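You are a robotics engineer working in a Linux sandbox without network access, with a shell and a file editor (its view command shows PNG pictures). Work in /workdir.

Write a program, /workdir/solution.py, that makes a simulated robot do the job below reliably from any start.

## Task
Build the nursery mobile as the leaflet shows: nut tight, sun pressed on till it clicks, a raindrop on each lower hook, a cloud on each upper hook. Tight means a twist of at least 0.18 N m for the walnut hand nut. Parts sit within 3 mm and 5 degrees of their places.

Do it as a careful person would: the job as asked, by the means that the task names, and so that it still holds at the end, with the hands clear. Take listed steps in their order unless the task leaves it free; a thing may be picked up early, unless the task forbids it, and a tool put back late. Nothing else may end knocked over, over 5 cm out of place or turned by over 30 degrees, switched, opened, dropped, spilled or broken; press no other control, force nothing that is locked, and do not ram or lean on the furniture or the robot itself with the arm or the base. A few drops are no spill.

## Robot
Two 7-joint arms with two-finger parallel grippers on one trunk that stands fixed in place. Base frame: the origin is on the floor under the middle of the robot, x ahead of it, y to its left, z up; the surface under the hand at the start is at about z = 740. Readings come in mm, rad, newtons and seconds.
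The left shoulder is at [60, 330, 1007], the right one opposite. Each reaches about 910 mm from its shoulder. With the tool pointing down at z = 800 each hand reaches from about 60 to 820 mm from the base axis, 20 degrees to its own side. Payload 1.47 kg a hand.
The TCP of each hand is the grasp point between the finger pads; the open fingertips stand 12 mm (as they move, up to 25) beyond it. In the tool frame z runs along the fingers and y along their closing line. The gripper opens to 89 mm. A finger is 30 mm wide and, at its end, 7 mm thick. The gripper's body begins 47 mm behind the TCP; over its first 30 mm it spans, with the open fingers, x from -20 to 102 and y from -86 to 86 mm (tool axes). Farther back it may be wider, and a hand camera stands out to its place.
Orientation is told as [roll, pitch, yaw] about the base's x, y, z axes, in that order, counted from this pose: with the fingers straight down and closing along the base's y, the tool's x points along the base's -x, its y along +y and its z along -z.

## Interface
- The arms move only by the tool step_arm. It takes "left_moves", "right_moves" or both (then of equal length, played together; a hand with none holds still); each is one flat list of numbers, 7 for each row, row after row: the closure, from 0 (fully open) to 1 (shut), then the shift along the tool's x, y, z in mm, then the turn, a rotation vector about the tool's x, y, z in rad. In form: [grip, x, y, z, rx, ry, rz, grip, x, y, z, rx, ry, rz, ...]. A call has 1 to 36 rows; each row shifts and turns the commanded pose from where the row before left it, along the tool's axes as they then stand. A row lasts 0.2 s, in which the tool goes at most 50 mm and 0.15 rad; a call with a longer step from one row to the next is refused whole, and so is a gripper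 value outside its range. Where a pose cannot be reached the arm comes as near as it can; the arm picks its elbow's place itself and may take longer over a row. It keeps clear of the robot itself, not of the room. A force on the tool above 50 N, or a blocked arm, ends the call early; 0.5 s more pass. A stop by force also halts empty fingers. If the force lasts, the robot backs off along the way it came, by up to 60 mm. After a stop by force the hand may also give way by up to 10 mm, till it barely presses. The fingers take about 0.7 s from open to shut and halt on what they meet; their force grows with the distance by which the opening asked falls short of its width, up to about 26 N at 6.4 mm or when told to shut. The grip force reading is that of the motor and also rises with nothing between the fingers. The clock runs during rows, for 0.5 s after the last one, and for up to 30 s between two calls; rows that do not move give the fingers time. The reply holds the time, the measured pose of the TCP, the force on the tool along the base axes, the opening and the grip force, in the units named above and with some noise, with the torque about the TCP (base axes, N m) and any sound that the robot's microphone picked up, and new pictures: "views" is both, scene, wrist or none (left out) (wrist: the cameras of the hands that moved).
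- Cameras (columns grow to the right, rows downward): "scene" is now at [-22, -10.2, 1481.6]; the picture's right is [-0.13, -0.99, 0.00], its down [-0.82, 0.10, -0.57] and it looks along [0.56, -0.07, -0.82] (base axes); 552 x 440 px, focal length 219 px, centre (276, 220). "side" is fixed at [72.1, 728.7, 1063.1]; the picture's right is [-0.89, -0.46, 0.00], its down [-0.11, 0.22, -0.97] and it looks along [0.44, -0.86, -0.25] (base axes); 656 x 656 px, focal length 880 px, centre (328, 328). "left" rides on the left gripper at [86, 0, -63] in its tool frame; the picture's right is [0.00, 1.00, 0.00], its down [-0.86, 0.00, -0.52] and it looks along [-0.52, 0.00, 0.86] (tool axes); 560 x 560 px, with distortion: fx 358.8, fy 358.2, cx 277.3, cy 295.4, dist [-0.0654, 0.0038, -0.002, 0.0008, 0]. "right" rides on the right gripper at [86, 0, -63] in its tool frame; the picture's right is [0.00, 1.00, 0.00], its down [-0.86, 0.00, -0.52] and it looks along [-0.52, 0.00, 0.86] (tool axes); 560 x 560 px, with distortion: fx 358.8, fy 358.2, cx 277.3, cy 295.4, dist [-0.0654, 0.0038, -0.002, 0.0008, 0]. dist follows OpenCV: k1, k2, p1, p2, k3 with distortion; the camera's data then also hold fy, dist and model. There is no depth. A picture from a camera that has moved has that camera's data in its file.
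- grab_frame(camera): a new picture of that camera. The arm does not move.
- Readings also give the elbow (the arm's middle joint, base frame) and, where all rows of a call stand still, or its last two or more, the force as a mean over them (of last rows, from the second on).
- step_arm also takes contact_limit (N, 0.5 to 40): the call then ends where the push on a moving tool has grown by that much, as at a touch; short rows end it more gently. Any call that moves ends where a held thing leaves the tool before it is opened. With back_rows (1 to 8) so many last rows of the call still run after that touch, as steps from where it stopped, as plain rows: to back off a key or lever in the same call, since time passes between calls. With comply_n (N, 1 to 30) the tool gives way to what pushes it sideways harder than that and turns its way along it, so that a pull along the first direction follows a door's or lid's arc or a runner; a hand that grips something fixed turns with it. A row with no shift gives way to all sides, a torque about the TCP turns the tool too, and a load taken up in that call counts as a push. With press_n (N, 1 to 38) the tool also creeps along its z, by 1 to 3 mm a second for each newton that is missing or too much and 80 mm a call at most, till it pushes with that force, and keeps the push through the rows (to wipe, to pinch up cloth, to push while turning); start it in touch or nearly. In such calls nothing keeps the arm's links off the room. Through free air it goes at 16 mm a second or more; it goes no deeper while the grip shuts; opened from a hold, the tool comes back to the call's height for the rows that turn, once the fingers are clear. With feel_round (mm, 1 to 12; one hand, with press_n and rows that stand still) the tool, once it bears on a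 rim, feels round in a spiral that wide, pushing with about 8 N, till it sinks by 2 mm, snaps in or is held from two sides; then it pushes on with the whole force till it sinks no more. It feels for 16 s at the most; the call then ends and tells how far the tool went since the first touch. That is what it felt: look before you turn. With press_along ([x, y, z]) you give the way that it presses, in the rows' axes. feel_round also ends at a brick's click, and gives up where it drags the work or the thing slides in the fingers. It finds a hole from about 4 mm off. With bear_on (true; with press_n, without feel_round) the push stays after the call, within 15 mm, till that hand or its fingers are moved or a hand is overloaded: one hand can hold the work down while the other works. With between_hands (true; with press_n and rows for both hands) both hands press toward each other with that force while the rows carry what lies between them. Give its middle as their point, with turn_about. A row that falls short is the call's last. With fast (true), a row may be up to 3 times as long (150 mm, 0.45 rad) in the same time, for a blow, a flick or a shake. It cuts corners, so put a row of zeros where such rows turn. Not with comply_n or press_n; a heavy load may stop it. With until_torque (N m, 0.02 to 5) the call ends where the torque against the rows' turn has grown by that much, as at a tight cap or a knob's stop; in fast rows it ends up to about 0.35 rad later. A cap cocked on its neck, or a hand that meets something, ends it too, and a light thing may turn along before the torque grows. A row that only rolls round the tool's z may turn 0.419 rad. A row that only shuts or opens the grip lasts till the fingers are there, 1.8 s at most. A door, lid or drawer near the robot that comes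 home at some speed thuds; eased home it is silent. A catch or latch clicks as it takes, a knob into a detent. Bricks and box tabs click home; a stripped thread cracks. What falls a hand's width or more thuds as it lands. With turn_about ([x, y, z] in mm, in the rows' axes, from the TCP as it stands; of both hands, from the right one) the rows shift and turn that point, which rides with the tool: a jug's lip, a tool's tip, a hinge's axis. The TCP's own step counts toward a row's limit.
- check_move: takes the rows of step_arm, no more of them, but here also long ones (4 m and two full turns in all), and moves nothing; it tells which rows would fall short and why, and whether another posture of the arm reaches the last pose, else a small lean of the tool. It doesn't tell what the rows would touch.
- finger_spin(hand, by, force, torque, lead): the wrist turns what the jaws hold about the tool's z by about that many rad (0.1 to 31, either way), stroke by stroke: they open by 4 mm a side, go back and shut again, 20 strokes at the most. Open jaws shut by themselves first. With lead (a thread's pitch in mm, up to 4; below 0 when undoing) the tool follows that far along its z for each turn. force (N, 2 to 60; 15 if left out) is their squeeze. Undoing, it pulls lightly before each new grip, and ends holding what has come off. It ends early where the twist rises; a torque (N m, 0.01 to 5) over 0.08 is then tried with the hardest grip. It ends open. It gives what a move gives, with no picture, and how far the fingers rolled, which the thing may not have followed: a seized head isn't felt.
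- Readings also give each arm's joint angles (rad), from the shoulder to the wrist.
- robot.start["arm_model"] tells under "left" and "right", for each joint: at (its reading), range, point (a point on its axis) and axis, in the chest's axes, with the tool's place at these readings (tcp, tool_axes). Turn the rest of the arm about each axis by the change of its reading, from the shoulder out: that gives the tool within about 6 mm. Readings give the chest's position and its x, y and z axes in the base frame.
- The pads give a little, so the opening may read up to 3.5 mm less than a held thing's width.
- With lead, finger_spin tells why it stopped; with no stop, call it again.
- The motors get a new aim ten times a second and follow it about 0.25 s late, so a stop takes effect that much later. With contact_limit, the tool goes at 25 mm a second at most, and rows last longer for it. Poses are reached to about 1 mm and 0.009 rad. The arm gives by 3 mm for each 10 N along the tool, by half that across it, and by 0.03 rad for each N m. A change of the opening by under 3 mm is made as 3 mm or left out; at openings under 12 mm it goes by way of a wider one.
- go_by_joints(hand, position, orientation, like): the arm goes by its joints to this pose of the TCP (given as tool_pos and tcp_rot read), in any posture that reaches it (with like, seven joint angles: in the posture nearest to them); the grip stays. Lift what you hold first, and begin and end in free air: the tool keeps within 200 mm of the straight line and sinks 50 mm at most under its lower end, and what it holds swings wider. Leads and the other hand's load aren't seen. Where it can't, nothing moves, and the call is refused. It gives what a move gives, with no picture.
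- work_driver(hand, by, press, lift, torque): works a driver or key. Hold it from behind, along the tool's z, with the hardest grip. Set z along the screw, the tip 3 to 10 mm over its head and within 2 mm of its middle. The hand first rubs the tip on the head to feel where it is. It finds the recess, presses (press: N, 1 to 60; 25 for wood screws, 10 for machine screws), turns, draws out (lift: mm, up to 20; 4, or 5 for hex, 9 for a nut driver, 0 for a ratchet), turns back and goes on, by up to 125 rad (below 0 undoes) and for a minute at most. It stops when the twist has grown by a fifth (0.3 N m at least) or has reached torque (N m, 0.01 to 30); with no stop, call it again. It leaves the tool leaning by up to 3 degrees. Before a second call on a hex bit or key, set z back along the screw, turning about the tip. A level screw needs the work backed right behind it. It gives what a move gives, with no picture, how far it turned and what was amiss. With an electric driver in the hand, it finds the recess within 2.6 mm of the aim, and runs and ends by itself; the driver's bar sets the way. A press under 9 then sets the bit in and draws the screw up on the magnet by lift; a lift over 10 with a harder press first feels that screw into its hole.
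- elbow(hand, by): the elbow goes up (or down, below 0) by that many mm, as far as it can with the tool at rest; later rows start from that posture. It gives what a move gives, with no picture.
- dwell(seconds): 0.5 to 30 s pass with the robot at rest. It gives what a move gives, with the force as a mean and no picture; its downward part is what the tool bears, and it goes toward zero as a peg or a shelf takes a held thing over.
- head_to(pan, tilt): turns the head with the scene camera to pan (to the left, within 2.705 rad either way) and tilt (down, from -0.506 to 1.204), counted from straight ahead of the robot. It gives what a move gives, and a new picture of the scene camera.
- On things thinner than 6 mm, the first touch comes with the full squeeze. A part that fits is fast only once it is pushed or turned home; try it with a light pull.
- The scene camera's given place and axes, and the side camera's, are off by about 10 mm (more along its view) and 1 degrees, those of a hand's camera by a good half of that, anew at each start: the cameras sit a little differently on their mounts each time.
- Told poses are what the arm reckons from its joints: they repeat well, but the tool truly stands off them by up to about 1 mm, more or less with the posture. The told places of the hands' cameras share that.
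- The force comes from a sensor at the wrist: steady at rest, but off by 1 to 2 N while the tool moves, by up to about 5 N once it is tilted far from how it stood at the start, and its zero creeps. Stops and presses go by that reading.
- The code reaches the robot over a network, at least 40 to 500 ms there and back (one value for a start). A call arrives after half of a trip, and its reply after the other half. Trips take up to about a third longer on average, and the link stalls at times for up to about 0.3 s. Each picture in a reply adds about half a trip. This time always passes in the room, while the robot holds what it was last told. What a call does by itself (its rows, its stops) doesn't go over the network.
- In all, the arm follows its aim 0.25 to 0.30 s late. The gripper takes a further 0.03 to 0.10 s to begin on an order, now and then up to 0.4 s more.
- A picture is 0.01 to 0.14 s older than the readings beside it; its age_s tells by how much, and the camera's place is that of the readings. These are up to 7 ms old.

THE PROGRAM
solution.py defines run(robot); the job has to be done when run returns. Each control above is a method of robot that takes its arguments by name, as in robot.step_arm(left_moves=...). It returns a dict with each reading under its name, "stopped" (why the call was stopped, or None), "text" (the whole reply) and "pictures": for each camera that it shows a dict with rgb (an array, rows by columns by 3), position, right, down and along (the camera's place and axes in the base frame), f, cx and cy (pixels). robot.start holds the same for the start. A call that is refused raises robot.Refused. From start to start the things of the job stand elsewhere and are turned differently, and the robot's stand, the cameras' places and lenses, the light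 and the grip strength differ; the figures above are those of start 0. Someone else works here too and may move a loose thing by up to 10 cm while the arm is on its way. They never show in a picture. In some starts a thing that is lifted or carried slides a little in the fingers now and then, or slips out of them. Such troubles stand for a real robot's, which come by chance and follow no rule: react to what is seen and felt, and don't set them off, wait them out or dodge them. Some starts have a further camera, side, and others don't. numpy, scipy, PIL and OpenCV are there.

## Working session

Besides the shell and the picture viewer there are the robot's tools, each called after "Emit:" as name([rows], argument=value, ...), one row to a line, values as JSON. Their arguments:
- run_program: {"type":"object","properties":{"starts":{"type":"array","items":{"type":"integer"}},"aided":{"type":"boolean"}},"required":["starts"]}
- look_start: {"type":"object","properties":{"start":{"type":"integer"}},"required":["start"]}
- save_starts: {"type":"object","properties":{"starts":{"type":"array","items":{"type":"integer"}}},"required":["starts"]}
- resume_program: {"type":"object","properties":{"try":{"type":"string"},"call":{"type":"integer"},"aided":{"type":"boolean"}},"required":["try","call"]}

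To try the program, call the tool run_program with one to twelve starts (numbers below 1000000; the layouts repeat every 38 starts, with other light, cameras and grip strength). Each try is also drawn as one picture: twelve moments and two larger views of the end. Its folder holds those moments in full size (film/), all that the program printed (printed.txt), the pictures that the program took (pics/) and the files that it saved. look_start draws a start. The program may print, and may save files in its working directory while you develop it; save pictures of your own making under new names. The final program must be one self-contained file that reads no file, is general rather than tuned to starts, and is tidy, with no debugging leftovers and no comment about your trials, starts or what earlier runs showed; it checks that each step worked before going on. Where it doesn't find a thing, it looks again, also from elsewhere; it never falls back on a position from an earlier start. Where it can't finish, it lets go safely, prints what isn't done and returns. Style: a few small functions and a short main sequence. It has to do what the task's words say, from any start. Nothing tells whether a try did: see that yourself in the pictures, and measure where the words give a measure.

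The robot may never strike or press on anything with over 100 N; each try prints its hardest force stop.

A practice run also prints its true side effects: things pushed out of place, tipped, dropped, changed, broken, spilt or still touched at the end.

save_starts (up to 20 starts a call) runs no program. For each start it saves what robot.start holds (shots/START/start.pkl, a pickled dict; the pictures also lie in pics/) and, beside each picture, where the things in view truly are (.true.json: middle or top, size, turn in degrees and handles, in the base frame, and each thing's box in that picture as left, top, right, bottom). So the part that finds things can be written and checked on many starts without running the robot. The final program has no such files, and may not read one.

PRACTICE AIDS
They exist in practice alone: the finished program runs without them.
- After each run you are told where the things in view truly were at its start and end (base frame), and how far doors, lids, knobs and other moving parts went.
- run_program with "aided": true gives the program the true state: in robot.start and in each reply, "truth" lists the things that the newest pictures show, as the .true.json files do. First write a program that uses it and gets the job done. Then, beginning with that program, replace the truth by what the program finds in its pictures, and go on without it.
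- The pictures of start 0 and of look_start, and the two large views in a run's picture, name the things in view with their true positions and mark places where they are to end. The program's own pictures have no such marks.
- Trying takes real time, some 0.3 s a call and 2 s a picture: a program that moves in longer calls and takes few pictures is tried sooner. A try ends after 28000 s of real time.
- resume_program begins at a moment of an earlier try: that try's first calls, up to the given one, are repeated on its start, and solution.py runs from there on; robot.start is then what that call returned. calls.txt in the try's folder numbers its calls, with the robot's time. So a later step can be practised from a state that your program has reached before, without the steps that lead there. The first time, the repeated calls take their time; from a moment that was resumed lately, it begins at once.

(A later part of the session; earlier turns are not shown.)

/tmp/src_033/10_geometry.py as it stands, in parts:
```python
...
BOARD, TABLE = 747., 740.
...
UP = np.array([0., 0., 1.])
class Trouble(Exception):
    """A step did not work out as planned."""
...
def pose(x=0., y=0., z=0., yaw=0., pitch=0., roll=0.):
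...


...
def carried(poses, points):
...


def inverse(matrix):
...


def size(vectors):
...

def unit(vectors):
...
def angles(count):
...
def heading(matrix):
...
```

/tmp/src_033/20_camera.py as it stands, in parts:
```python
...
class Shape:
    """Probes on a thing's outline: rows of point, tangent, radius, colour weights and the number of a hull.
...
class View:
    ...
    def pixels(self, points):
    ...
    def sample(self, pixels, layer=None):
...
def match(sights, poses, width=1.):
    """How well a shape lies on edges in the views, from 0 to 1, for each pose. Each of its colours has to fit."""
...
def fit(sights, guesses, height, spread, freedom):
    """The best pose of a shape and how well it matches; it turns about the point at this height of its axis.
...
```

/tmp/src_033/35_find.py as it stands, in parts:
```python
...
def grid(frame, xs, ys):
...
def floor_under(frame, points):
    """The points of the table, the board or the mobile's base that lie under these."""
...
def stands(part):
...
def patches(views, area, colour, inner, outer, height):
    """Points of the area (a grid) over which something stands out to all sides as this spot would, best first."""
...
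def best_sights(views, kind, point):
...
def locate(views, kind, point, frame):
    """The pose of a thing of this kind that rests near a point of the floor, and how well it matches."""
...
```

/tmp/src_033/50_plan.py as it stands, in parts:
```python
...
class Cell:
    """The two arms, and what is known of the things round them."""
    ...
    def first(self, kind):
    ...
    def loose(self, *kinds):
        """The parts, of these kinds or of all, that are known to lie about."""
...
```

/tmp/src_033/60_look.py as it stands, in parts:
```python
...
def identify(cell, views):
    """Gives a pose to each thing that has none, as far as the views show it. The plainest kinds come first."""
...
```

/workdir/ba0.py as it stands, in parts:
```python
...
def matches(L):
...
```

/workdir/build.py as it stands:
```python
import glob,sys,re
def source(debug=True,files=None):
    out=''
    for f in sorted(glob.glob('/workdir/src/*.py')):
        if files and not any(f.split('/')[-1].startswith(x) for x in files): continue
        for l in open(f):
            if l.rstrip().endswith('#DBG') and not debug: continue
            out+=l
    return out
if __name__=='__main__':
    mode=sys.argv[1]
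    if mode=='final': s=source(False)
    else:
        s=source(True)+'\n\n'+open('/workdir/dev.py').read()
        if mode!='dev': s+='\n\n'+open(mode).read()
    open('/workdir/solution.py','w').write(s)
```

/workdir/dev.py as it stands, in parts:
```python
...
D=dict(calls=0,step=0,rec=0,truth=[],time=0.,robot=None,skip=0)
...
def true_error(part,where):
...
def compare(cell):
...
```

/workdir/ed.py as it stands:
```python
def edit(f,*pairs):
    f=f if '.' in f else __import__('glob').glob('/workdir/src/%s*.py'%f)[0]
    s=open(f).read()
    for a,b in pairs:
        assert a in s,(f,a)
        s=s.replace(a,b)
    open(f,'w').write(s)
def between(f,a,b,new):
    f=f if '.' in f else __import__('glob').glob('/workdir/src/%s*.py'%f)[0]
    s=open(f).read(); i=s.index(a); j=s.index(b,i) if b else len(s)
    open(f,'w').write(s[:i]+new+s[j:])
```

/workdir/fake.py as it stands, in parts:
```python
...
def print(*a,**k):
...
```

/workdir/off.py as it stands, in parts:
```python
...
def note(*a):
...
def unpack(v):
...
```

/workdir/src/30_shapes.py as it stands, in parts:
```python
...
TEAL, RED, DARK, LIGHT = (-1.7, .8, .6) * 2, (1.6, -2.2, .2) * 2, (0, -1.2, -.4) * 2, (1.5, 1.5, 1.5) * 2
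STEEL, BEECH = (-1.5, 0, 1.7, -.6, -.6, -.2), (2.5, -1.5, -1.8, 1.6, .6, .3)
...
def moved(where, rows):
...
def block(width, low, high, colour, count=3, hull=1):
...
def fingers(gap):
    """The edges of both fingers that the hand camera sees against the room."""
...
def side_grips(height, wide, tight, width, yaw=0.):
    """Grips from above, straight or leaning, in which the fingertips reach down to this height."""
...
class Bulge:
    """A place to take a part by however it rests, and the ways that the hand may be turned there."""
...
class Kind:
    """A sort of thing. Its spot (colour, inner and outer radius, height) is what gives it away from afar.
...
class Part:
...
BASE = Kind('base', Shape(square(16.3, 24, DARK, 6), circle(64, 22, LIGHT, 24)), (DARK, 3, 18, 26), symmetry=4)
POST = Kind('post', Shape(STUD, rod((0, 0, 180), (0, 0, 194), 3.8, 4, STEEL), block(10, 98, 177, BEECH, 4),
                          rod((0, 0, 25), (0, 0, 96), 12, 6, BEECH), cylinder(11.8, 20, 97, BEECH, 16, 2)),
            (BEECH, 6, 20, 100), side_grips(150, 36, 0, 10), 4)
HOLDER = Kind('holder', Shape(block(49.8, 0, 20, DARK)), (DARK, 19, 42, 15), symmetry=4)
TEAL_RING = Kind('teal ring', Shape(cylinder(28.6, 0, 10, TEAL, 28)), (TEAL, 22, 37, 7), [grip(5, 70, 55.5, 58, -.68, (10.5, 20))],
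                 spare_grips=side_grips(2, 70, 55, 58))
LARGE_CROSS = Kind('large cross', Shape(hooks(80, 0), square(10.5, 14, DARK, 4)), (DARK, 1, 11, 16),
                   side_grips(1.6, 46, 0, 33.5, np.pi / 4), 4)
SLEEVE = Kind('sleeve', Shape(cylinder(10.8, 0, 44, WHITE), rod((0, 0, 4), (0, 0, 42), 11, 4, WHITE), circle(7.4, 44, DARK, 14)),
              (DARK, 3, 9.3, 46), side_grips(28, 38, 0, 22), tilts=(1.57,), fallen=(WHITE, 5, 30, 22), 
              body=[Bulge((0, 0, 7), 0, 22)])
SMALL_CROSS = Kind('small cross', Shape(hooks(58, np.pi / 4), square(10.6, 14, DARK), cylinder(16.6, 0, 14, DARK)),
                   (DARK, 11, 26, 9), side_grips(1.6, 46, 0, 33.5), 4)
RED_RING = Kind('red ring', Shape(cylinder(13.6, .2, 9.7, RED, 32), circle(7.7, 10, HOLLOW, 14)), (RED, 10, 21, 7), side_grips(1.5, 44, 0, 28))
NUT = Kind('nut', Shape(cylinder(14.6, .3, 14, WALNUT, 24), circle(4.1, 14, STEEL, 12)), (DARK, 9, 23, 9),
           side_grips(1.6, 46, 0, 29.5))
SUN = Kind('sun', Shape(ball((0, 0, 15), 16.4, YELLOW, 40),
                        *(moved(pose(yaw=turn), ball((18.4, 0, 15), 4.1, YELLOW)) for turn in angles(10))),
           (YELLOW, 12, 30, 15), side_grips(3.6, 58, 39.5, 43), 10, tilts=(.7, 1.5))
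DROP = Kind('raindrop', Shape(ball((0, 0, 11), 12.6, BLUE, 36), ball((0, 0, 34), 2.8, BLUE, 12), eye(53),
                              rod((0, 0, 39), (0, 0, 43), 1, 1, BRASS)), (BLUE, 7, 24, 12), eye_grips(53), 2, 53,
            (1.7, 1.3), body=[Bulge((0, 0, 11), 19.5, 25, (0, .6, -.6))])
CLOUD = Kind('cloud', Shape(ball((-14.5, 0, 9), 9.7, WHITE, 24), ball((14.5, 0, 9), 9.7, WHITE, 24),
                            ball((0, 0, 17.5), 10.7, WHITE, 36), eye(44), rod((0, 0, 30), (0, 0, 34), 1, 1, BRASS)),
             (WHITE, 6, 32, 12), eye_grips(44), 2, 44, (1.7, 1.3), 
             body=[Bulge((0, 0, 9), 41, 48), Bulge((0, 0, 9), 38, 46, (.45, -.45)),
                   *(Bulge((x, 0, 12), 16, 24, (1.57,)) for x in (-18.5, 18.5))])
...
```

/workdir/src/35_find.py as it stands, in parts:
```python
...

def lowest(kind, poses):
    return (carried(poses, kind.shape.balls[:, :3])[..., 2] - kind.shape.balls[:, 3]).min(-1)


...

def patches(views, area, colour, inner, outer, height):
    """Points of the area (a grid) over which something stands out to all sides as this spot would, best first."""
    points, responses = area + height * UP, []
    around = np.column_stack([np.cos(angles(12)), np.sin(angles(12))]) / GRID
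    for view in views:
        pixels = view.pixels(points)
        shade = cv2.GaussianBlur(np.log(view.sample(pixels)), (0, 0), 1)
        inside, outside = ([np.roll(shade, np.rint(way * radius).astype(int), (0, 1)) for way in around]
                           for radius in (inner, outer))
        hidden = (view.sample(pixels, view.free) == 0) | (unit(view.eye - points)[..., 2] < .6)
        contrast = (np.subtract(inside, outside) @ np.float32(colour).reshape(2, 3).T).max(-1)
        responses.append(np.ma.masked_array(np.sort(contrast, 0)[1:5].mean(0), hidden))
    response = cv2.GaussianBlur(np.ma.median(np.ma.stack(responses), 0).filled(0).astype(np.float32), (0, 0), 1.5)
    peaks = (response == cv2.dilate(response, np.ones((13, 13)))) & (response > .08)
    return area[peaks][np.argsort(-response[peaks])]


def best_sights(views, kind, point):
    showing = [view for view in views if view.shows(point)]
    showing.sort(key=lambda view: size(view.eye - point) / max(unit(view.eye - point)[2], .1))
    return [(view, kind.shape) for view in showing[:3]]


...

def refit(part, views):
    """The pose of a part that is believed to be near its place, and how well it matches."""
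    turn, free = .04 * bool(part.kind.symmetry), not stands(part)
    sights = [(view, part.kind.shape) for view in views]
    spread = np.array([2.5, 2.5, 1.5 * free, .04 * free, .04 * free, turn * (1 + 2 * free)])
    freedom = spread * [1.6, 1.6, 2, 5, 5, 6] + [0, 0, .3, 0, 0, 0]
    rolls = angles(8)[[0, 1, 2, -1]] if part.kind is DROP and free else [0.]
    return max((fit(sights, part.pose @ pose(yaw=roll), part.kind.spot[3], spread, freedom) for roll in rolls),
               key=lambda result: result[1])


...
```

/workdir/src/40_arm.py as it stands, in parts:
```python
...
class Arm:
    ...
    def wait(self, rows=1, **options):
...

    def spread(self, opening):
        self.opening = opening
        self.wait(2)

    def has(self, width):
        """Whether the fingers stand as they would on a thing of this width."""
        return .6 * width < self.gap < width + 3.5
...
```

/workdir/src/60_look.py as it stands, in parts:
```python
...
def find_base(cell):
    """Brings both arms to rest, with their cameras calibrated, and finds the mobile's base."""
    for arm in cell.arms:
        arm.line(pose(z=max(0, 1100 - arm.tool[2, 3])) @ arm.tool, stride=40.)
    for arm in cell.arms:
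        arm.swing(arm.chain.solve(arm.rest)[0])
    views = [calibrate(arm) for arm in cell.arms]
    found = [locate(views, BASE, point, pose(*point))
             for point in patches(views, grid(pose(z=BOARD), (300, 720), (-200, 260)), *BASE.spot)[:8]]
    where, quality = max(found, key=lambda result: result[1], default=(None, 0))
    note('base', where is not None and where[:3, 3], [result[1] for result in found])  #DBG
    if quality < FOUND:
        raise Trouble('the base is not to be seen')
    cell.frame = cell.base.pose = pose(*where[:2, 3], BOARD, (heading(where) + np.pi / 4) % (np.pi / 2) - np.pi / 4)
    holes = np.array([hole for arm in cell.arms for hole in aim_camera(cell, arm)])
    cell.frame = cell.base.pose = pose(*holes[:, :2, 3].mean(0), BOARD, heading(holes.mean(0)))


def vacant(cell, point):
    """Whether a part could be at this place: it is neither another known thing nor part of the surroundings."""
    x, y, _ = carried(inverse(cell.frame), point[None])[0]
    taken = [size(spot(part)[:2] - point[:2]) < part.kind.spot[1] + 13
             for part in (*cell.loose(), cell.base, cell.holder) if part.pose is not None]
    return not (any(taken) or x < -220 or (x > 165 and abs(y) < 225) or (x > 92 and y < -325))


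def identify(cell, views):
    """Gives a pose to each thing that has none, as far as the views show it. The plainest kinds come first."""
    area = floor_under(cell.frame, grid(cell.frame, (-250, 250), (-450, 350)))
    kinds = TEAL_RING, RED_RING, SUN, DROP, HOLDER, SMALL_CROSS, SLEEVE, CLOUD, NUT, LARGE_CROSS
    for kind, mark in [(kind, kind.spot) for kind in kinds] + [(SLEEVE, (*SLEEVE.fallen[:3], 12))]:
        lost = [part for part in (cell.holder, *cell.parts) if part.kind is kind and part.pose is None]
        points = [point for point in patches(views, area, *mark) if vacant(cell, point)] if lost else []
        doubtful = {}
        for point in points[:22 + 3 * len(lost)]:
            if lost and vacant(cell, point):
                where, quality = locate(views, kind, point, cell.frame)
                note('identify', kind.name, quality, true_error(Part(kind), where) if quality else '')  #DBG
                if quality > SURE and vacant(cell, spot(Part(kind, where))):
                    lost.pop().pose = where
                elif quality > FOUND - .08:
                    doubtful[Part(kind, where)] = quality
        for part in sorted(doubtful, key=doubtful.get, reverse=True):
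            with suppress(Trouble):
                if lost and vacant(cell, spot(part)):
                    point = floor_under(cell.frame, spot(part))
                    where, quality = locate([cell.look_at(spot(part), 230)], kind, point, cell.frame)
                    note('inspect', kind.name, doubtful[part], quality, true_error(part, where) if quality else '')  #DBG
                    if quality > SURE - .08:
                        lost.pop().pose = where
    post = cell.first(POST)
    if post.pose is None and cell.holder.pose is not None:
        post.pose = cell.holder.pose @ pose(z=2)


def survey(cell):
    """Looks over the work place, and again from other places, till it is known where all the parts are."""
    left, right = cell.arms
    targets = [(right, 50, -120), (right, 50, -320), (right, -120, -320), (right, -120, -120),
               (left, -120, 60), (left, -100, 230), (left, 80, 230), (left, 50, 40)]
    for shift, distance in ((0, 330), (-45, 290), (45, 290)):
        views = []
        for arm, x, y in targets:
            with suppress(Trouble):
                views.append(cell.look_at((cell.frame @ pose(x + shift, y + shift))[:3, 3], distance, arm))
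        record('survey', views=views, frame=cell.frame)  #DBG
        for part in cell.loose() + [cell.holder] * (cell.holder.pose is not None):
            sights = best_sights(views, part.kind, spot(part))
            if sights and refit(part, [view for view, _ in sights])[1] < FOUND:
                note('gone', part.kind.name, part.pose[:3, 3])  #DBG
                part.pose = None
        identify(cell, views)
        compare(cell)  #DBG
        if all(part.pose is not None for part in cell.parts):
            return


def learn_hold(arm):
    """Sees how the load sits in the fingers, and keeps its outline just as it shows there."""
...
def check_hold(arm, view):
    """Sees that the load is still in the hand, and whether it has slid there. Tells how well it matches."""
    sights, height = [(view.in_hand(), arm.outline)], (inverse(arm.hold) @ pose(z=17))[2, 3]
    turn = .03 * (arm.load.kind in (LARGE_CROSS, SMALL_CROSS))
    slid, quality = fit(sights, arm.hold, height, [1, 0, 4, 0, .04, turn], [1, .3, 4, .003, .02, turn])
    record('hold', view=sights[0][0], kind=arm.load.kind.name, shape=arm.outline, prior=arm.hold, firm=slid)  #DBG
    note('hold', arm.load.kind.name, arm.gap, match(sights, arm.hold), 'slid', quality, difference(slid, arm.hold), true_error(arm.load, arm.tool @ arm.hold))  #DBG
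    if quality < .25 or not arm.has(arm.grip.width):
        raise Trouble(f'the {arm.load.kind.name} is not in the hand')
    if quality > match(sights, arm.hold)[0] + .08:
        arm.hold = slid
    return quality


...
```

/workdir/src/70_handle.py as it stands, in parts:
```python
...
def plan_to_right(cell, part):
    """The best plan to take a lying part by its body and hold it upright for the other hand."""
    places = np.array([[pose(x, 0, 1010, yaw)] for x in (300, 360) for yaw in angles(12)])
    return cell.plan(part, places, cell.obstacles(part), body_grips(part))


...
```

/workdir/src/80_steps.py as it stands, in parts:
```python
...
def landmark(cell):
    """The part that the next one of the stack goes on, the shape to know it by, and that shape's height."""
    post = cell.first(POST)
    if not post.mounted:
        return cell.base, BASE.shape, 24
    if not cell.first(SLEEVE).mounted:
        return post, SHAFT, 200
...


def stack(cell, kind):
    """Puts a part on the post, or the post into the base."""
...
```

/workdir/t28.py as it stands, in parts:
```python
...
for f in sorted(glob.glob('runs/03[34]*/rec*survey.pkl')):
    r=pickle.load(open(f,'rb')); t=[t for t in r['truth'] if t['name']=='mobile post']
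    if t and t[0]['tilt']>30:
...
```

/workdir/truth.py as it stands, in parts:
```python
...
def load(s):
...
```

View /workdir/v/a.png

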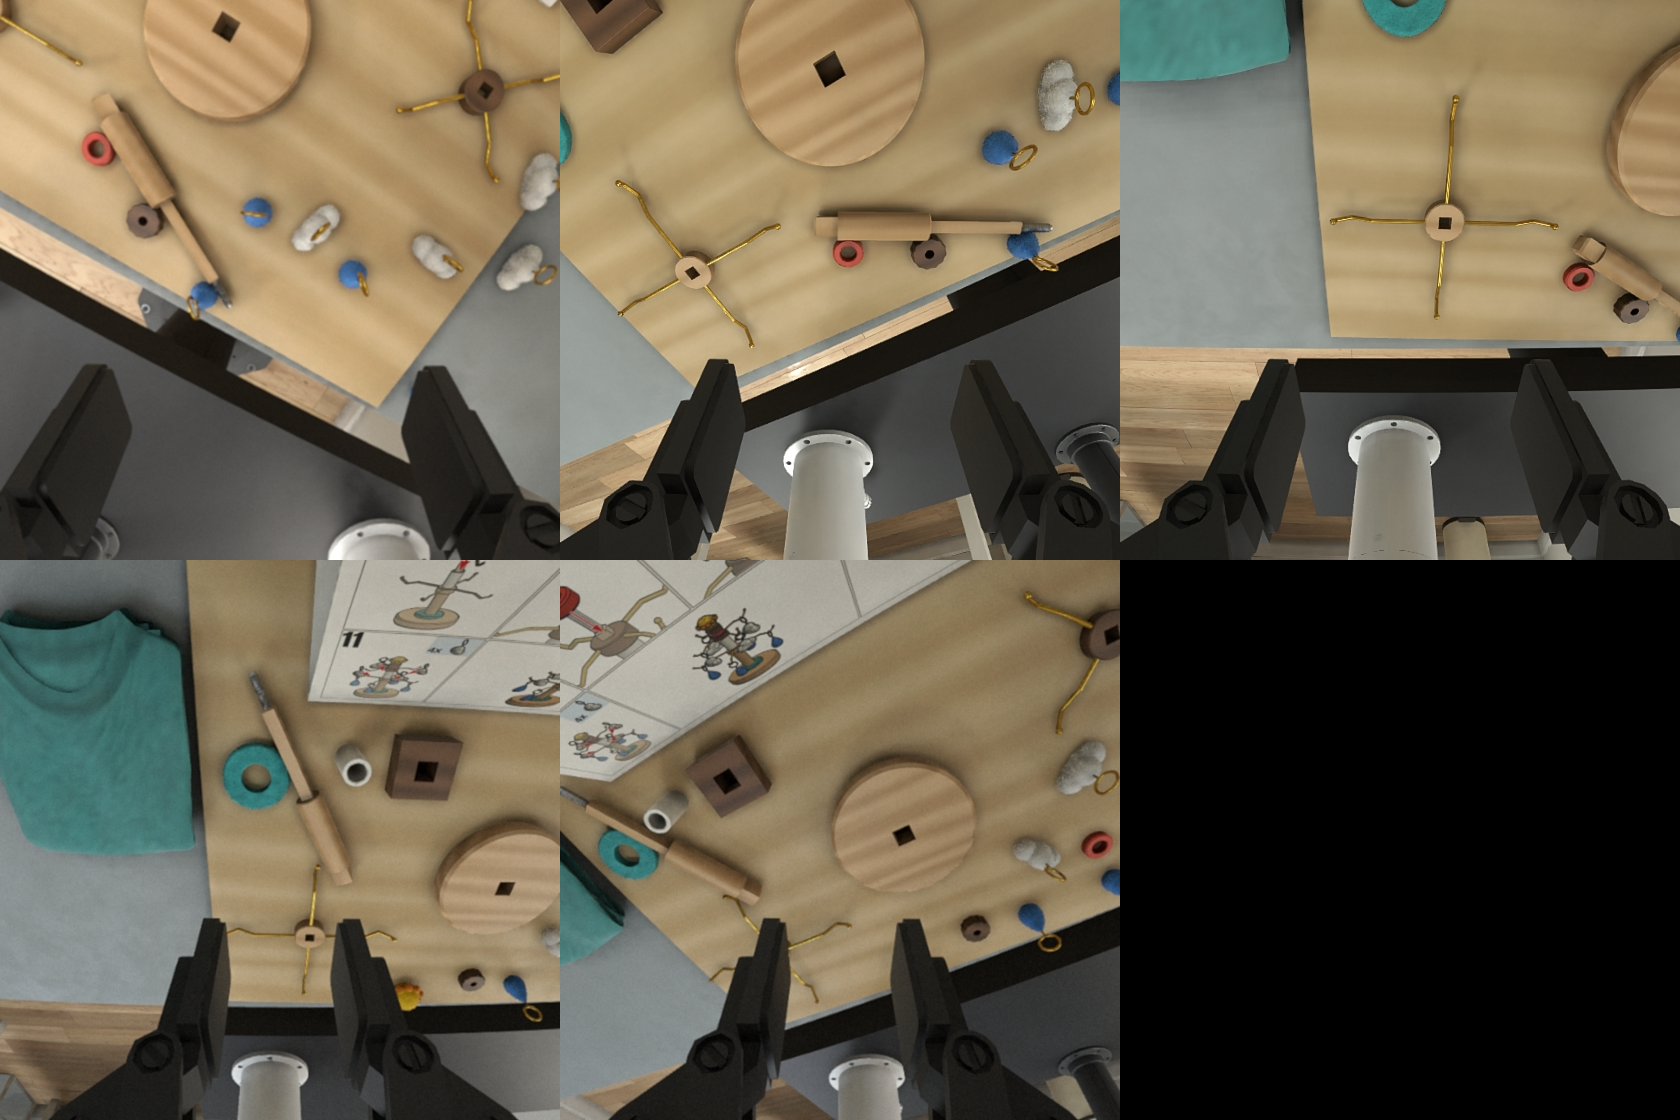

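```bash
cd /workdir; export OMP_NUM_THREADS=1; cp -r src /tmp/src_036; python - <<'E'
from ed import *
edit('30',
("""            (BEECH, 6, 20, 100), side_grips(150, 36, 0, 10), 4)
HOLDER = Kind('holder', Shape(block(49.8, 0, 20, DARK)), (DARK, 19, 42, 15), symmetry=4)
""","""            (BEECH, 6, 20, 100), side_grips(150, 36, 0, 10), 4, tilts=(1.57,), fallen=(BEECH, 4, 30, 60),
            body=[Bulge((0, 0, 116), 0, 10)])
HOLDER = Kind('holder', Shape(block(49.8, 0, 20, DARK)), (DARK, 19, 42, 15), symmetry=4)
FULL_HOLDER = replace(HOLDER, shape=Shape(HOLDER.shape.probes, moved(pose(z=2), POST.shape.probes)))
"""))
edit('35',("""def refit(part, views):""",'''def search(views, kind, area):
    """The best pose for a thing that is there only once, and how well it matches."""
    found = [locate(views, kind, point, pose(*point)) for point in patches(views, area, *kind.spot)[:8]]
    return max(found, key=lambda result: result[1], default=(None, 0))


def refit(part, views):'''))
edit('60',("""    found = [locate(views, BASE, point, pose(*point))
             for point in patches(views, grid(pose(z=BOARD), (300, 720), (-200, 260)), *BASE.spot)[:8]]
    where, quality = max(found, key=lambda result: result[1], default=(None, 0))
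    note('base', where is not None and where[:3, 3], [result[1] for result in found])  #DBG
""","""    where, quality = search(views, BASE, grid(pose(z=BOARD), (300, 720), (-200, 260)))
    note('base', where is not None and where[:3, 3], quality)  #DBG
"""),
("""    kinds = TEAL_RING, RED_RING, SUN, DROP, HOLDER, SMALL_CROSS, SLEEVE, CLOUD, NUT, LARGE_CROSS
    for kind, mark in [(kind, kind.spot) for kind in kinds] + [(SLEEVE, (*SLEEVE.fallen[:3], 12))]:
        lost = [part for part in (cell.holder, *cell.parts) if part.kind is kind and part.pose is None]
""","""    kinds = TEAL_RING, RED_RING, SUN, DROP, SMALL_CROSS, SLEEVE, CLOUD, NUT, LARGE_CROSS
    for kind, mark in [(kind, kind.spot) for kind in kinds] + [(kind, (*kind.fallen[:3], 12)) for kind in (SLEEVE, POST)]:
        lost = [part for part in cell.parts if part.kind is kind and part.pose is None]
"""),
("""    post = cell.first(POST)
    if post.pose is None and cell.holder.pose is not None:
        post.pose = cell.holder.pose @ pose(z=2)
""",""),
("""def survey(cell):""",'''def find_holder(cell, views):
    """Finds the post in its holder, if it stands there."""
    post = cell.first(POST)
    where, quality = search(views, FULL_HOLDER, grid(cell.frame, (-200, 160), (-290, 290)))
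    note('holder', quality)  #DBG
    if quality > .52:
        cell.holder.pose, post.pose = where, where @ pose(z=2)
    elif post.pose is not None and stands(post):
        post.pose = None


def survey(cell):'''),
("""        for part in cell.loose() + [cell.holder] * (cell.holder.pose is not None):
""","""        for part in cell.loose():
"""),
("""        identify(cell, views)
        compare(cell)  #DBG
""","""        if not cell.first(POST).mounted:
            find_holder(cell, views)
        identify(cell, views)
        compare(cell)  #DBG
"""),
("""        if all(part.pose is not None for part in cell.parts):
            return
""","""        if all(part.pose is not None for part in cell.parts):
            return
    if cell.first(POST).pose is None:
        raise Trouble('the post is not to be seen')
"""),
("""    slid, quality = fit(sights, arm.hold, height, [1, 0, 4, 0, .04, turn], [1, .3, 4, .003, .02, turn])
""","""    sunk = np.array([pose(*-way * arm.tool[2, :3] * [1, 0, 1]) @ arm.hold for way in range(10, 41, 2)])
    near, far = (fit(sights, guesses, height, [1, 0, spread, 0, .04, turn], [1, .3, 4, .003, .02, turn])
                 for guesses, spread in ((arm.hold, 4), (sunk, 1)))
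    slid, quality = far if far[1] > near[1] + .12 else near
"""))
edit('40',("""        self.opening = opening
        self.wait(2)
""","""        self.opening = opening
        self.wait(2)
        if abs(self.gap - opening) > 3:
            self.wait(2)
"""),("""    def spread(self, opening):
""",'''    def spread(self, opening):
        """Opens or shuts the fingers. If they stop short, they get more time: they may have begun late."""
'''))
edit('70',("""    places = np.array([[pose(x, 0, 1010, yaw)] for x in (300, 360) for yaw in angles(12)])
""","""    height = 1020 - part.kind.body[0].centre[2]
    places = np.array([[pose(x, 0, height, yaw)] for x in (300, 360) for yaw in angles(12)])
"""))
E
cat > t29.py <<'E'
from off import *
for f in ['runs/033_start22/rec_242_survey.pkl','runs/033_start22/rec_287_survey.pkl','runs/033_start32/rec_398_survey.pkl','runs/033_start32/rec_422_survey.pkl','runs/033_start32/rec_446_survey.pkl']:
    r=pickle.load(open(f,'rb')); views=[unpack(v) for v in r['views']]; F=r['frame']; D['truth']=r['truth']
    t=[t for t in r['truth'] if t['name']=='mobile post'][0]
    print(f,'holder %.2f'%search(views,FULL_HOLDER,grid(F,(-200,160),(-290,290)))[1])
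    area=floor_under(F,grid(F,(-250,250),(-450,350)))
    P=patches(views,area,*POST.fallen[:3],12)[:25]; print(len(P))
    for i,p in enumerate(P):
        d=size(p[:2]-t['centre'][:2])
        w,q=locate(views,POST,p,F)
        if d<90 or q>.35: print('  ',i,'d %.0f'%d,'q %.2f'%q,true_error(Part(POST),w) if q else '')
E
time python t29.py
```

```text
runs/033_start22/rec_242_survey.pkl holder 0.46
25
   0 d 291 q 0.52 TRUE e[312.2 -92.3 -0.6] yaw 28 tilt 90/90
   2 d 79 q 0.30 TRUE e[60.4 56.2 0.5] yaw 4 tilt 86/90
   3 d 415 q 0.36 TRUE e[-155.4 -389.9 -12.3] yaw 2 tilt 95/90
   7 d 131 q 0.41 TRUE e[-76.1 -56.4 -4.5] yaw -14 tilt 85/90
   10 d 380 q 0.36 TRUE e[ -87.5 -403.5  -9.9] yaw 31 tilt 93/90
   13 d 308 q 0.37 TRUE e[-93.2 278.9 84.5] yaw 24 tilt 0/90
   14 d 351 q 0.47 TRUE e[374.9 -81.5 -0.4] yaw -17 tilt 90/90
   17 d 273 q 0.40 TRUE e[-90.1 269.5 84.5] yaw 6 tilt 0/90
   21 d 217 q 0.39 TRUE e[-95.2 231.3 -17. ] yaw 38 tilt 101/90
   23 d 193 q 0.38 TRUE e[-91.3 213.5 -12.6] yaw 32 tilt 95/90
runs/033_start22/rec_287_survey.pkl holder 0.44
25
   0 d 293 q 0.54 TRUE e[312. -89.7 -1.3] yaw 31 tilt 91/90
   1 d 454 q 0.37 TRUE e[ 362.1 -332.6  -2.7] yaw 38 tilt 83/90
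   2 d 79 q 0.29 TRUE e[60.3 56.8 1.4] yaw 4 tilt 86/90
   3 d 415 q 0.45 TRUE e[ -79.1 -380.9  0.1] yaw -12 tilt 79/90
   8 d 129 q 0.40 TRUE e[-75.2 -54.3 -2.8] yaw -18 tilt 84/90
   10 d 380 q 0.39 TRUE e[ -97.7 -405.5 -18.3] yaw 19 tilt 103/90
   11 d 308 q 0.38 TRUE e[-93.9 278.9 84.5] yaw 24 tilt 0/90
   14 d 274 q 0.41 TRUE e[-91.9 276.7 84.5] yaw 11 tilt 0/90
   22 d 178 q 0.37 TRUE e[-93.5 211. -11.2] yaw 34 tilt 93/90
   24 d 366 q 0.50 TRUE e[342.3 59.7 91.5] yaw -11 tilt 0/90
runs/033_start32/rec_398_survey.pkl holder 0.30
25
   1 d 560 q 0.37 TRUE e[ 66.4 -556.8  84.5] yaw -22 tilt 0/90
   6 d 341 q 0.38 TRUE e[-343.8  67.6  84.5] yaw -31 tilt 0/90
   7 d 358 q 0.53 TRUE e[-364.6 121.4  -3.1] yaw 8 tilt 83/90
   8 d 93 q 0.40 TRUE e[ 16. -47.9 -1.5] yaw -37 tilt 91/90
   9 d 461 q 0.52 TRUE e[-306.4 -288.4  -5.6] yaw 11 tilt 84/90
   10 d 341 q 0.47 TRUE e[ 133.6 -306.8  -1.7] yaw 17 tilt 92/90
   11 d 439 q 0.44 TRUE e[-327.9 -338.8  -8. ] yaw -20 tilt 89/90
   17 d 517 q 0.35 TRUE e[-319.3 -354.  -11.1] yaw 28 tilt 95/90
   18 d 80 q 0.36 TRUE e[13.2 47.6 -1.4] yaw -23 tilt 91/90
   19 d 82 q 0.46 TRUE e[ 4.9 66.4 92.7] yaw -42 tilt 15/90
   20 d 9 q 0.34 TRUE e[36. -4.5 -4.7] yaw -24 tilt 97/90
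   23 d 344 q 0.45 TRUE e[-325.5 -132.9  -6.5] yaw -20 tilt 88/90
   24 d 194 q 0.53 TRUE e[ 170.3 -161.1  3. ] yaw -26 tilt 85/90
runs/033_start32/rec_422_survey.pkl holder 0.34
25
   0 d 306 q 0.43 TRUE e[-273.8 -167.  -12.6] yaw -19 tilt 106/90
   1 d 562 q 0.40 TRUE e[ 66.6 -556.8  84.5] yaw -20 tilt 0/90
   7 d 358 q 0.40 TRUE e[-356.4 110.9  -8.1] yaw 16 tilt 90/90
   8 d 97 q 0.38 TRUE e[ -9.1 -72.7 -2.1] yaw 32 tilt 92/90
   9 d 343 q 0.42 TRUE e[-332.3 -20.8 -10.6] yaw -23 tilt 94/90
   10 d 334 q 0.40 TRUE e[-333.3  9.8  84.5] yaw 12 tilt 0/90
   14 d 459 q 0.39 TRUE e[-331.4 -361.1 -12. ] yaw -27 tilt 97/90
   15 d 339 q 0.45 TRUE e[ 129.9 -301.4  1.7] yaw 22 tilt 87/90
   19 d 78 q 0.46 TRUE e[-2.6 67.6 89.3] yaw 33 tilt 8/90
   20 d 334 q 0.44 TRUE e[-334.9  8.1  84.5] yaw -11 tilt 0/90
   21 d 82 q 0.54 TRUE e[ 6.2 67.6 91.7] yaw 36 tilt 11/90
   23 d 85 q 0.33 TRUE e[ 84.9 -19.9 91.4] yaw 39 tilt 0/90
runs/033_start32/rec_446_survey.pkl holder 0.33
25
   1 d 560 q 0.39 TRUE e[ 66.7 -556.8  84.5] yaw -20 tilt 0/90
   6 d 339 q 0.38 TRUE e[-340.2  64.3  84.5] yaw 25 tilt 0/90
   7 d 358 q 0.41 TRUE e[-355.3 109.8  -7.8] yaw 16 tilt 90/90
   8 d 97 q 0.37 TRUE e[ -8.6 -72.7 -2.3] yaw 32 tilt 92/90
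   9 d 342 q 0.48 TRUE e[-342.6 -48.6 -25.2] yaw -11 tilt 113/90
   13 d 460 q 0.44 TRUE e[-329.8 -344.4 -10.8] yaw -25 tilt 94/90
   16 d 339 q 0.43 TRUE e[ 130.4 -302.2  -0.5] yaw 21 tilt 89/90
   17 d 78 q 0.38 TRUE e[ 3. 46.7 -0.9] yaw -8 tilt 89/90
   19 d 334 q 0.41 TRUE e[-333.2  8.9  84.5] yaw -6 tilt 0/90
   20 d 82 q 0.47 TRUE e[11. 66.2 91.4] yaw -41 tilt 9/90
   22 d 541 q 0.39 TRUE e[-293.1 -405.8  -6.8] yaw -0 tilt 89/90
   24 d 85 q 0.39 TRUE e[ 98.6 -39.9  1.8] yaw 4 tilt 87/90
real	1m5.998s
user	1m5.077s
sys	0m1.353s
```

```bash
cd /workdir; export OMP_NUM_THREADS=1; cat > t29.py <<'E'
from off import *
ims=[]
for f in ['runs/033_start22/rec_242_survey.pkl','runs/033_start32/rec_398_survey.pkl']:
    r=pickle.load(open(f,'rb')); views=[unpack(v) for v in r['views']]; F=r['frame']; D['truth']=r['truth']
    t=[t for t in r['truth'] if t['name']=='mobile post'][0]; c=np.array(t['centre'])
    S=best_sights(views,POST,c)
    G=np.array([pose(*c,y,1.57)@pose(z=-103.5,yaw=np.pi/2) for y in angles(360)]); q=match(S,G,1.5); w=G[q.argmax()]
    w,q=fit(S,w,100,[1,1,.5,.02,.02,.02],[3,3,1,.05,.05,.05]); print(q,w[:3,3],w[:3,2])
    stud=carried(w,np.array([[0,0,195.]]))[0]; mid=carried(w,np.array([[0,0,58.]]))[0]
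    area=floor_under(F,grid(F,(-250,250),(-450,350)))
    for name,spot_,p in (('stud',(STEEL,1,12,12),stud),('stud2',((-2.6,0,2.9)*2,1,12,12),stud),('stud3',((-2.6,0,2.9)*2,1,20,12),stud),('pink',((3,-4,1)*2,4,30,12),mid),('pink2',((4,-4,0)*2,4,30,12),mid),('pink3',((5,-8,3)*2,4,24,12),mid)):
        P=patches(views,area,*spot_); d=size(P[:,:2]-p[:2]); print(name,len(P),[(i,int(d[i])) for i in np.nonzero(d<32)[0]])
    tops=[]
    for v in views:
        pts=area+12*UP; px=v.pixels(pts); im=np.log(v.sample(px)); hid=(v.sample(px,v.free)==0)|(unit(v.eye-pts)[...,2]<.6)
        tops.append(np.ma.masked_array(im@np.float32([4,-5,1]),hid))
    m=np.ma.median(np.ma.stack(tops),0); ims.append(np.clip((m-np.ma.median(m)).filled(0)*250+128,0,255).astype(np.uint8))
cv2.imwrite('v/a.png',cv2.resize(np.hstack(ims),None,fx=2,fy=2))
E
time python t29.py
```

```text
0.5559316485630537 [365.26 162.16 756.47] [-0.49 -0.87  0.02]
stud 150 [(np.int64(20), 14), (np.int64(117), 31)]
stud2 38 [(np.int64(11), 18)]
stud3 60 [(np.int64(2), 20)]
pink 16 []
pink2 41 [(np.int64(18), 15)]
pink3 14 []
0.6397174558833186 [461.52 253.06 759.14] [ 0.9   0.43 -0.01]
stud 142 [(np.int64(41), 9)]
stud2 40 [(np.int64(2), 5)]
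stud3 71 [(np.int64(22), 5)]
pink 22 [(np.int64(15), 19), (np.int64(17), 31)]
pink2 47 [(np.int64(17), 18)]
pink3 24 []
real	0m9.845s
user	0m9.403s
sys	0m0.611s
```

View /workdir/v/a.png

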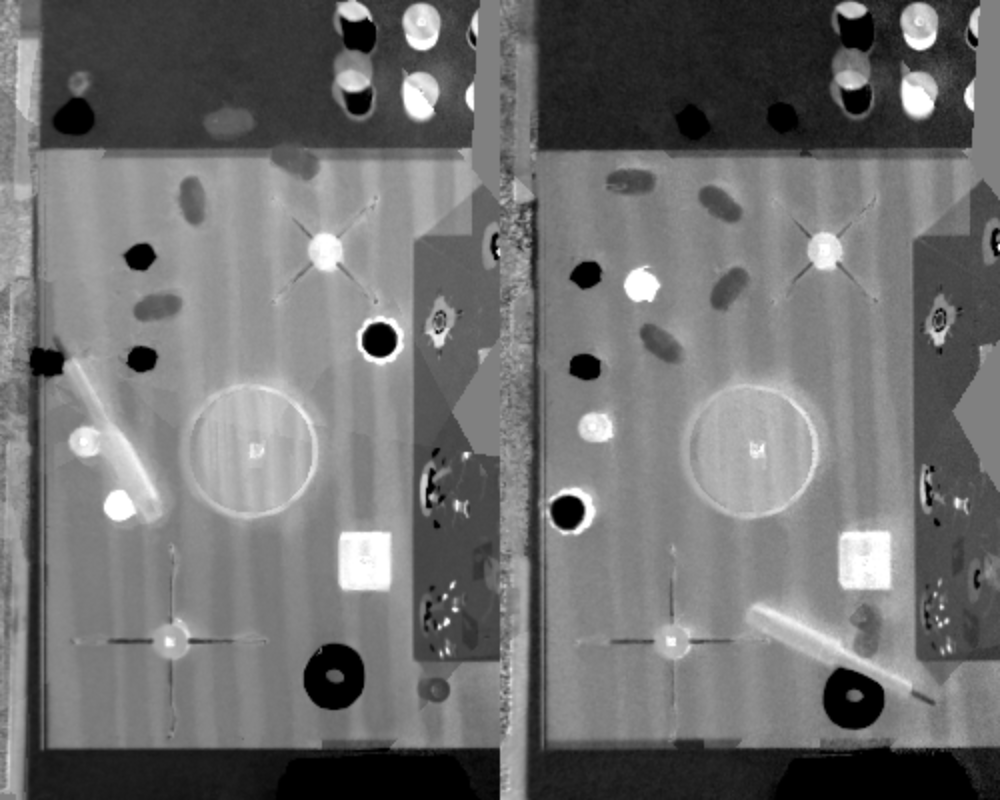

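```bash
cd /workdir; export OMP_NUM_THREADS=1; python - <<'E'
from ed import *
edit('30',("tilts=(1.57,), fallen=(BEECH, 4, 30, 60),\n            body=[Bulge((0, 0, 116), 0, 10)])","body=[Bulge((0, 0, 116), 0, 10)])"))
edit('35',("""def patches(views, area, colour, inner, outer, height):""",'''def seen_from_above(view, points):
    """The logarithms of the colours at a grid of points, and where the view doesn't show them well."""
    pixels = view.pixels(points)
    hidden = (view.sample(pixels, view.free) == 0) | (unit(view.eye - points)[..., 2] < .6)
    return cv2.GaussianBlur(np.log(view.sample(pixels)), (0, 0), 1), hidden


def patches(views, area, colour, inner, outer, height):'''),
("""    points, responses = area + height * UP, []
""","""    responses = []
"""),
("""        pixels = view.pixels(points)
        shade = cv2.GaussianBlur(np.log(view.sample(pixels)), (0, 0), 1)
""","""        shade, hidden = seen_from_above(view, area + height * UP)
"""),
("""        hidden = (view.sample(pixels, view.free) == 0) | (unit(view.eye - points)[..., 2] < .6)
        contrast""","        contrast"),
("""def best_sights(views, kind, point):""",'''def bars(views, area, frame):
    """Level poses, x along it, of the long bars in the area that are most clearly redder than both their sides."""
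    shades = [np.ma.masked_array(shade @ [4, -5, 1], hidden)
              for shade, hidden in (seen_from_above(view, area + 12 * UP) for view in views)]
    red = np.ma.median(np.ma.stack(shades), 0)
    red, found = np.clip((red - np.ma.median(red)).filled(0), -.2, .2), []
    for yaw in angles(72)[:36]:
        along, across, _ = np.moveaxis(grid(pose(yaw=-yaw), (-90, 91), (-90, 91)), -1, 0)
        left, middle, right = (cv2.filter2D(red, -1, band / band.sum())
                               for band in ((abs(along) < 85) * (abs(across - side) < 6) for side in (-24, 0, 24)))
        response = middle - np.maximum(left, right)
        found.append((response.max(), pose(*area.reshape(-1, 3)[response.argmax()] + 12 * UP, heading(frame) + yaw)))
    return [where for _, where in sorted(found, key=lambda bar: -bar[0])[:5]]


def best_sights(views, kind, point):'''))
edit('60',("[(kind, (*kind.fallen[:3], 12)) for kind in (SLEEVE, POST)]","[(SLEEVE, (*SLEEVE.fallen[:3], 12))]"),
("find_holder(cell, views)\n        identify","find_post(cell, views)\n        identify"),
("""    area = floor_under(cell.frame, grid(cell.frame, (-250, 250), (-450, 350)))
    kinds""","""    area = work_place(cell.frame)
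    kinds"""))
edit('35',("def lowest(",'''def work_place(frame):
    return floor_under(frame, grid(frame, (-250, 250), (-450, 350)))


def lowest('''))
between('60','def find_holder','def survey','''def find_post(cell, views):
    """Finds the post in its holder, or else lying where it fell."""
    post = cell.first(POST)
    where, quality = search(views, FULL_HOLDER, grid(cell.frame, (-200, 160), (-290, 290)))
    note('holder', quality)  #DBG
    if quality > .52:
        cell.holder.pose, post.pose = where, where @ pose(z=2)
        return
    post.pose, best = None, .48
    for bar in bars(views, work_place(cell.frame), cell.frame) * (cell.holder.pose is not None):
        guesses = [bar @ pose(yaw=end, pitch=np.pi / 2) @ pose(z=-foot) for end in (0, np.pi) for foot in range(50, 140, 5)]
        sights = best_sights(views, POST, bar[:3, 3])
        where, quality = fit(sights, guesses, 100, [2, 2, 1.5, .02, .02, .03], [4, 4, 3, .05, .05, .1]) if sights else (bar, 0)
        note('bar', bar[:3, 3], quality, true_error(post, where))  #DBG
        if quality > best:
            post.pose, best = where, quality


''')
E
cat > t29.py <<'E'
from off import *
for f in ['runs/033_start22/rec_242_survey.pkl','runs/033_start22/rec_287_survey.pkl','runs/033_start32/rec_398_survey.pkl','runs/033_start32/rec_446_survey.pkl','runs/033_start23/rec_068_survey.pkl'][:4]:
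    r=pickle.load(open(f,'rb')); views=[unpack(v) for v in r['views']]; F=r['frame']; D['truth']=r['truth']
    cell=Cell(Rb); cell.frame=cell.base.pose=r['frame']; cell.holder.pose=F@pose(118,107)
    t=time.time(); find_post(cell,views); print(f,time.time()-t)
E
time python t29.py
```

```text
holder 0.46
bar [ 620.7 -328.1 752. ] 0.25 TRUE e[ 305.1 -434.3  -6.2] yaw 44 tilt 87/90
bar [ 620.7 -326.1 752. ] 0.27 TRUE e[ 308.3 -433.2  -5.7] yaw 31 tilt 89/90
bar [ 620.7 -328.1 752. ] 0.24 TRUE e[ 300.7 -432.5  -5.8] yaw -38 tilt 87/90
bar [ 620.7 -326.1 752. ] 0.27 TRUE e[ 314.4 -433.2  -5.4] yaw -17 tilt 88/90
bar [ 620.3 -344.1 752. ] 0.22 TRUE e[ 299.4 -432.9  -3.8] yaw 20 tilt 86/90
runs/033_start22/rec_242_survey.pkl 5.618834495544434
holder 0.44
bar [ 620.7 -328.1 752. ] 0.26 TRUE e[ 305.7 -433.8  -7.2] yaw -45 tilt 87/90
bar [ 620.7 -326.1 752. ] 0.29 TRUE e[ 307.8 -433.3  -7.5] yaw -45 tilt 89/90
bar [ 620.6 -330.1 752. ] 0.28 TRUE e[ 311.8 -432.9  -5.6] yaw 17 tilt 89/90
bar [ 620.7 -328.1 752. ] 0.24 TRUE e[ 308.1 -433.7  -8.1] yaw 26 tilt 88/90
bar [ 620.3 -342.1 752. ] 0.23 TRUE e[ 297.9 -432.9  -6.5] yaw 43 tilt 86/90
runs/033_start22/rec_287_survey.pkl 5.33994197845459
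holder 0.30
bar [ 619.9 -326.8 752. ] 0.28 TRUE e[ 63.8 -657.5  -6.5] yaw -11 tilt 88/90
bar [ 619.9 -324.8 752. ] 0.28 TRUE e[ 64. -657.4  -6.9] yaw 43 tilt 89/90
bar [ 619.9 -328.8 752. ] 0.25 TRUE e[ 69. -657.  -5.6] yaw 24 tilt 90/90
bar [ 619.9 -326.8 752. ] 0.27 TRUE e[ 67.1 -657.3  -7.4] yaw 1 tilt 88/90
bar [ 619.9 -328.8 752. ] 0.22 TRUE e[ 58.9 -626.4  -7. ] yaw 40 tilt 91/90
runs/033_start32/rec_398_survey.pkl 4.790393590927124
holder 0.33
bar [ 619.9 -326.8 752. ] 0.29 TRUE e[ 64.6 -657.9  -7.1] yaw -29 tilt 88/90
bar [ 619.9 -324.8 752. ] 0.30 TRUE e[ 64.8 -657.2  -5.3] yaw -0 tilt 87/90
bar [ 619.9 -328.8 752. ] 0.26 TRUE e[ 70.5 -656.7  -6.1] yaw 43 tilt 90/90
bar [ 619.9 -324.8 752. ] 0.24 TRUE e[ 68.9 -657.2  -6.3] yaw 14 tilt 89/90
bar [ 619.4 -352.8 752. ] 0.22 TRUE e[ 66.1 -632.9  -6.6] yaw -39 tilt 90/90
runs/033_start32/rec_446_survey.pkl 4.7219414710998535
real	0m21.212s
user	0m20.555s
sys	0m1.155s
```

```bash
cd /workdir; export OMP_NUM_THREADS=1; python - <<'E'
from ed import *
edit('35',("""def lowest(""",'''def cluttered(frame, points):
    """Whether these points are off the table, or among the things that are not of the job."""
    x, y, _ = np.moveaxis(carried(inverse(frame), points), -1, 0)
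    return (x < -220) | ((x > 165) & (abs(y) < 225)) | ((x > 92) & (y < -325))


def lowest('''),
("np.ma.masked_array(shade @ [4, -5, 1], hidden)","np.ma.masked_array(shade @ [4, -5, 1], hidden | cluttered(frame, area))"),
("def bars(views, area, frame):","def bars(views, frame):"),
("bars in the area that","bars that"),
("    shades = [np.ma","    area = work_place(frame)\n    shades = [np.ma"),
("np.clip((red - np.ma.median(red)).filled(0), -.2, .2)","np.clip((red - np.ma.median(red)).filled(0), -.05, .2)"))
edit('60',("""    x, y, _ = carried(inverse(cell.frame), point[None])[0]
    taken""","    taken"),
("    return not (any(taken) or x < -220 or (x > 165 and abs(y) < 225) or (x > 92 and y < -325))","    return not any(taken) and not cluttered(cell.frame, point[None])[0]"),
("bars(views, work_place(cell.frame), cell.frame)","bars(views, cell.frame)"))
E
time python t29.py
```

```text
holder 0.46
bar [309.  50.9 759. ] 0.56 TRUE e[ 0.6 -1.  1.6] yaw -8 tilt 90/90
bar [313.1 56.8 759. ] 0.54 TRUE e[-0.1 -1.4 -0.4] yaw 17 tilt 89/90
bar [315.3 62.8 759. ] 0.37 TRUE e[ -3.8 -11.3 -0.7] yaw 9 tilt 92/90
bar [302.8 39.1 759. ] 0.56 TRUE e[ 0.5 -0.9 1.3] yaw 2 tilt 90/90
bar [317.5 74.8 759. ] 0.37 TRUE e[ -6.2 -12.2 -4.9] yaw 28 tilt 94/90
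runs/033_start22/rec_242_survey.pkl 7.193941593170166
holder 0.44
bar [311.1 54.9 759. ] 0.52 TRUE e[-0.3 -1.9 -1.4] yaw -18 tilt 90/90
bar [315.3 62.8 759. ] 0.52 TRUE e[-0.1 -1.7 -1.1] yaw -29 tilt 90/90
bar [302.8 39.1 759. ] 0.55 TRUE e[ 0.5 -0.9 0.8] yaw 7 tilt 90/90
bar [315.3 62.8 759. ] 0.37 TRUE e[ -4.3 -10.3 -2.9] yaw 21 tilt 91/90
bar [319.7 80.7 759. ] 0.38 TRUE e[-4.5 -9. -5.3] yaw -34 tilt 92/90
runs/033_start22/rec_287_survey.pkl 6.5819008350372314
holder 0.30
bar [551.1 286.6 759. ] 0.58 TRUE e[ 0.3 -0.6 -0.7] yaw -7 tilt 89/90
bar [545.1 282.7 759. ] 0.63 TRUE e[-0.  0.6 -0.5] yaw -9 tilt 90/90
bar [559.2 292.4 759. ] 0.48 TRUE e[ 3. -6.  1.1] yaw 20 tilt 91/90
bar [541. 280.8 759. ] 0.39 TRUE e[ 7.8 -11.8 -1.2] yaw 30 tilt 93/90
bar [613.4 299.5 759. ] 0.32 TRUE e[55.1 5.3 -5. ] yaw -11 tilt 85/90
runs/033_start32/rec_398_survey.pkl 5.3556342124938965
holder 0.33
bar [547.1 282.7 759. ] 0.51 TRUE e[ 0.7 -1.7 1.7] yaw 17 tilt 91/90
bar [553.1 286.6 759. ] 0.59 TRUE e[ 0.5 0.3 -0.1] yaw 25 tilt 90/90
bar [543. 280.7 759. ] 0.35 TRUE e[ 8.4 -12.6  4.2] yaw 28 tilt 89/90
bar [561.2 292.4 759. ] 0.44 TRUE e[ 4.5 -8.1 4.7] yaw 27 tilt 93/90
bar [613.5 307.5 759. ] 0.34 TRUE e[52.8 6.1 -6.7] yaw -43 tilt 87/90
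runs/033_start32/rec_446_survey.pkl 5.809816598892212
real	0m25.668s
user	0m24.900s
sys	0m1.218s
```

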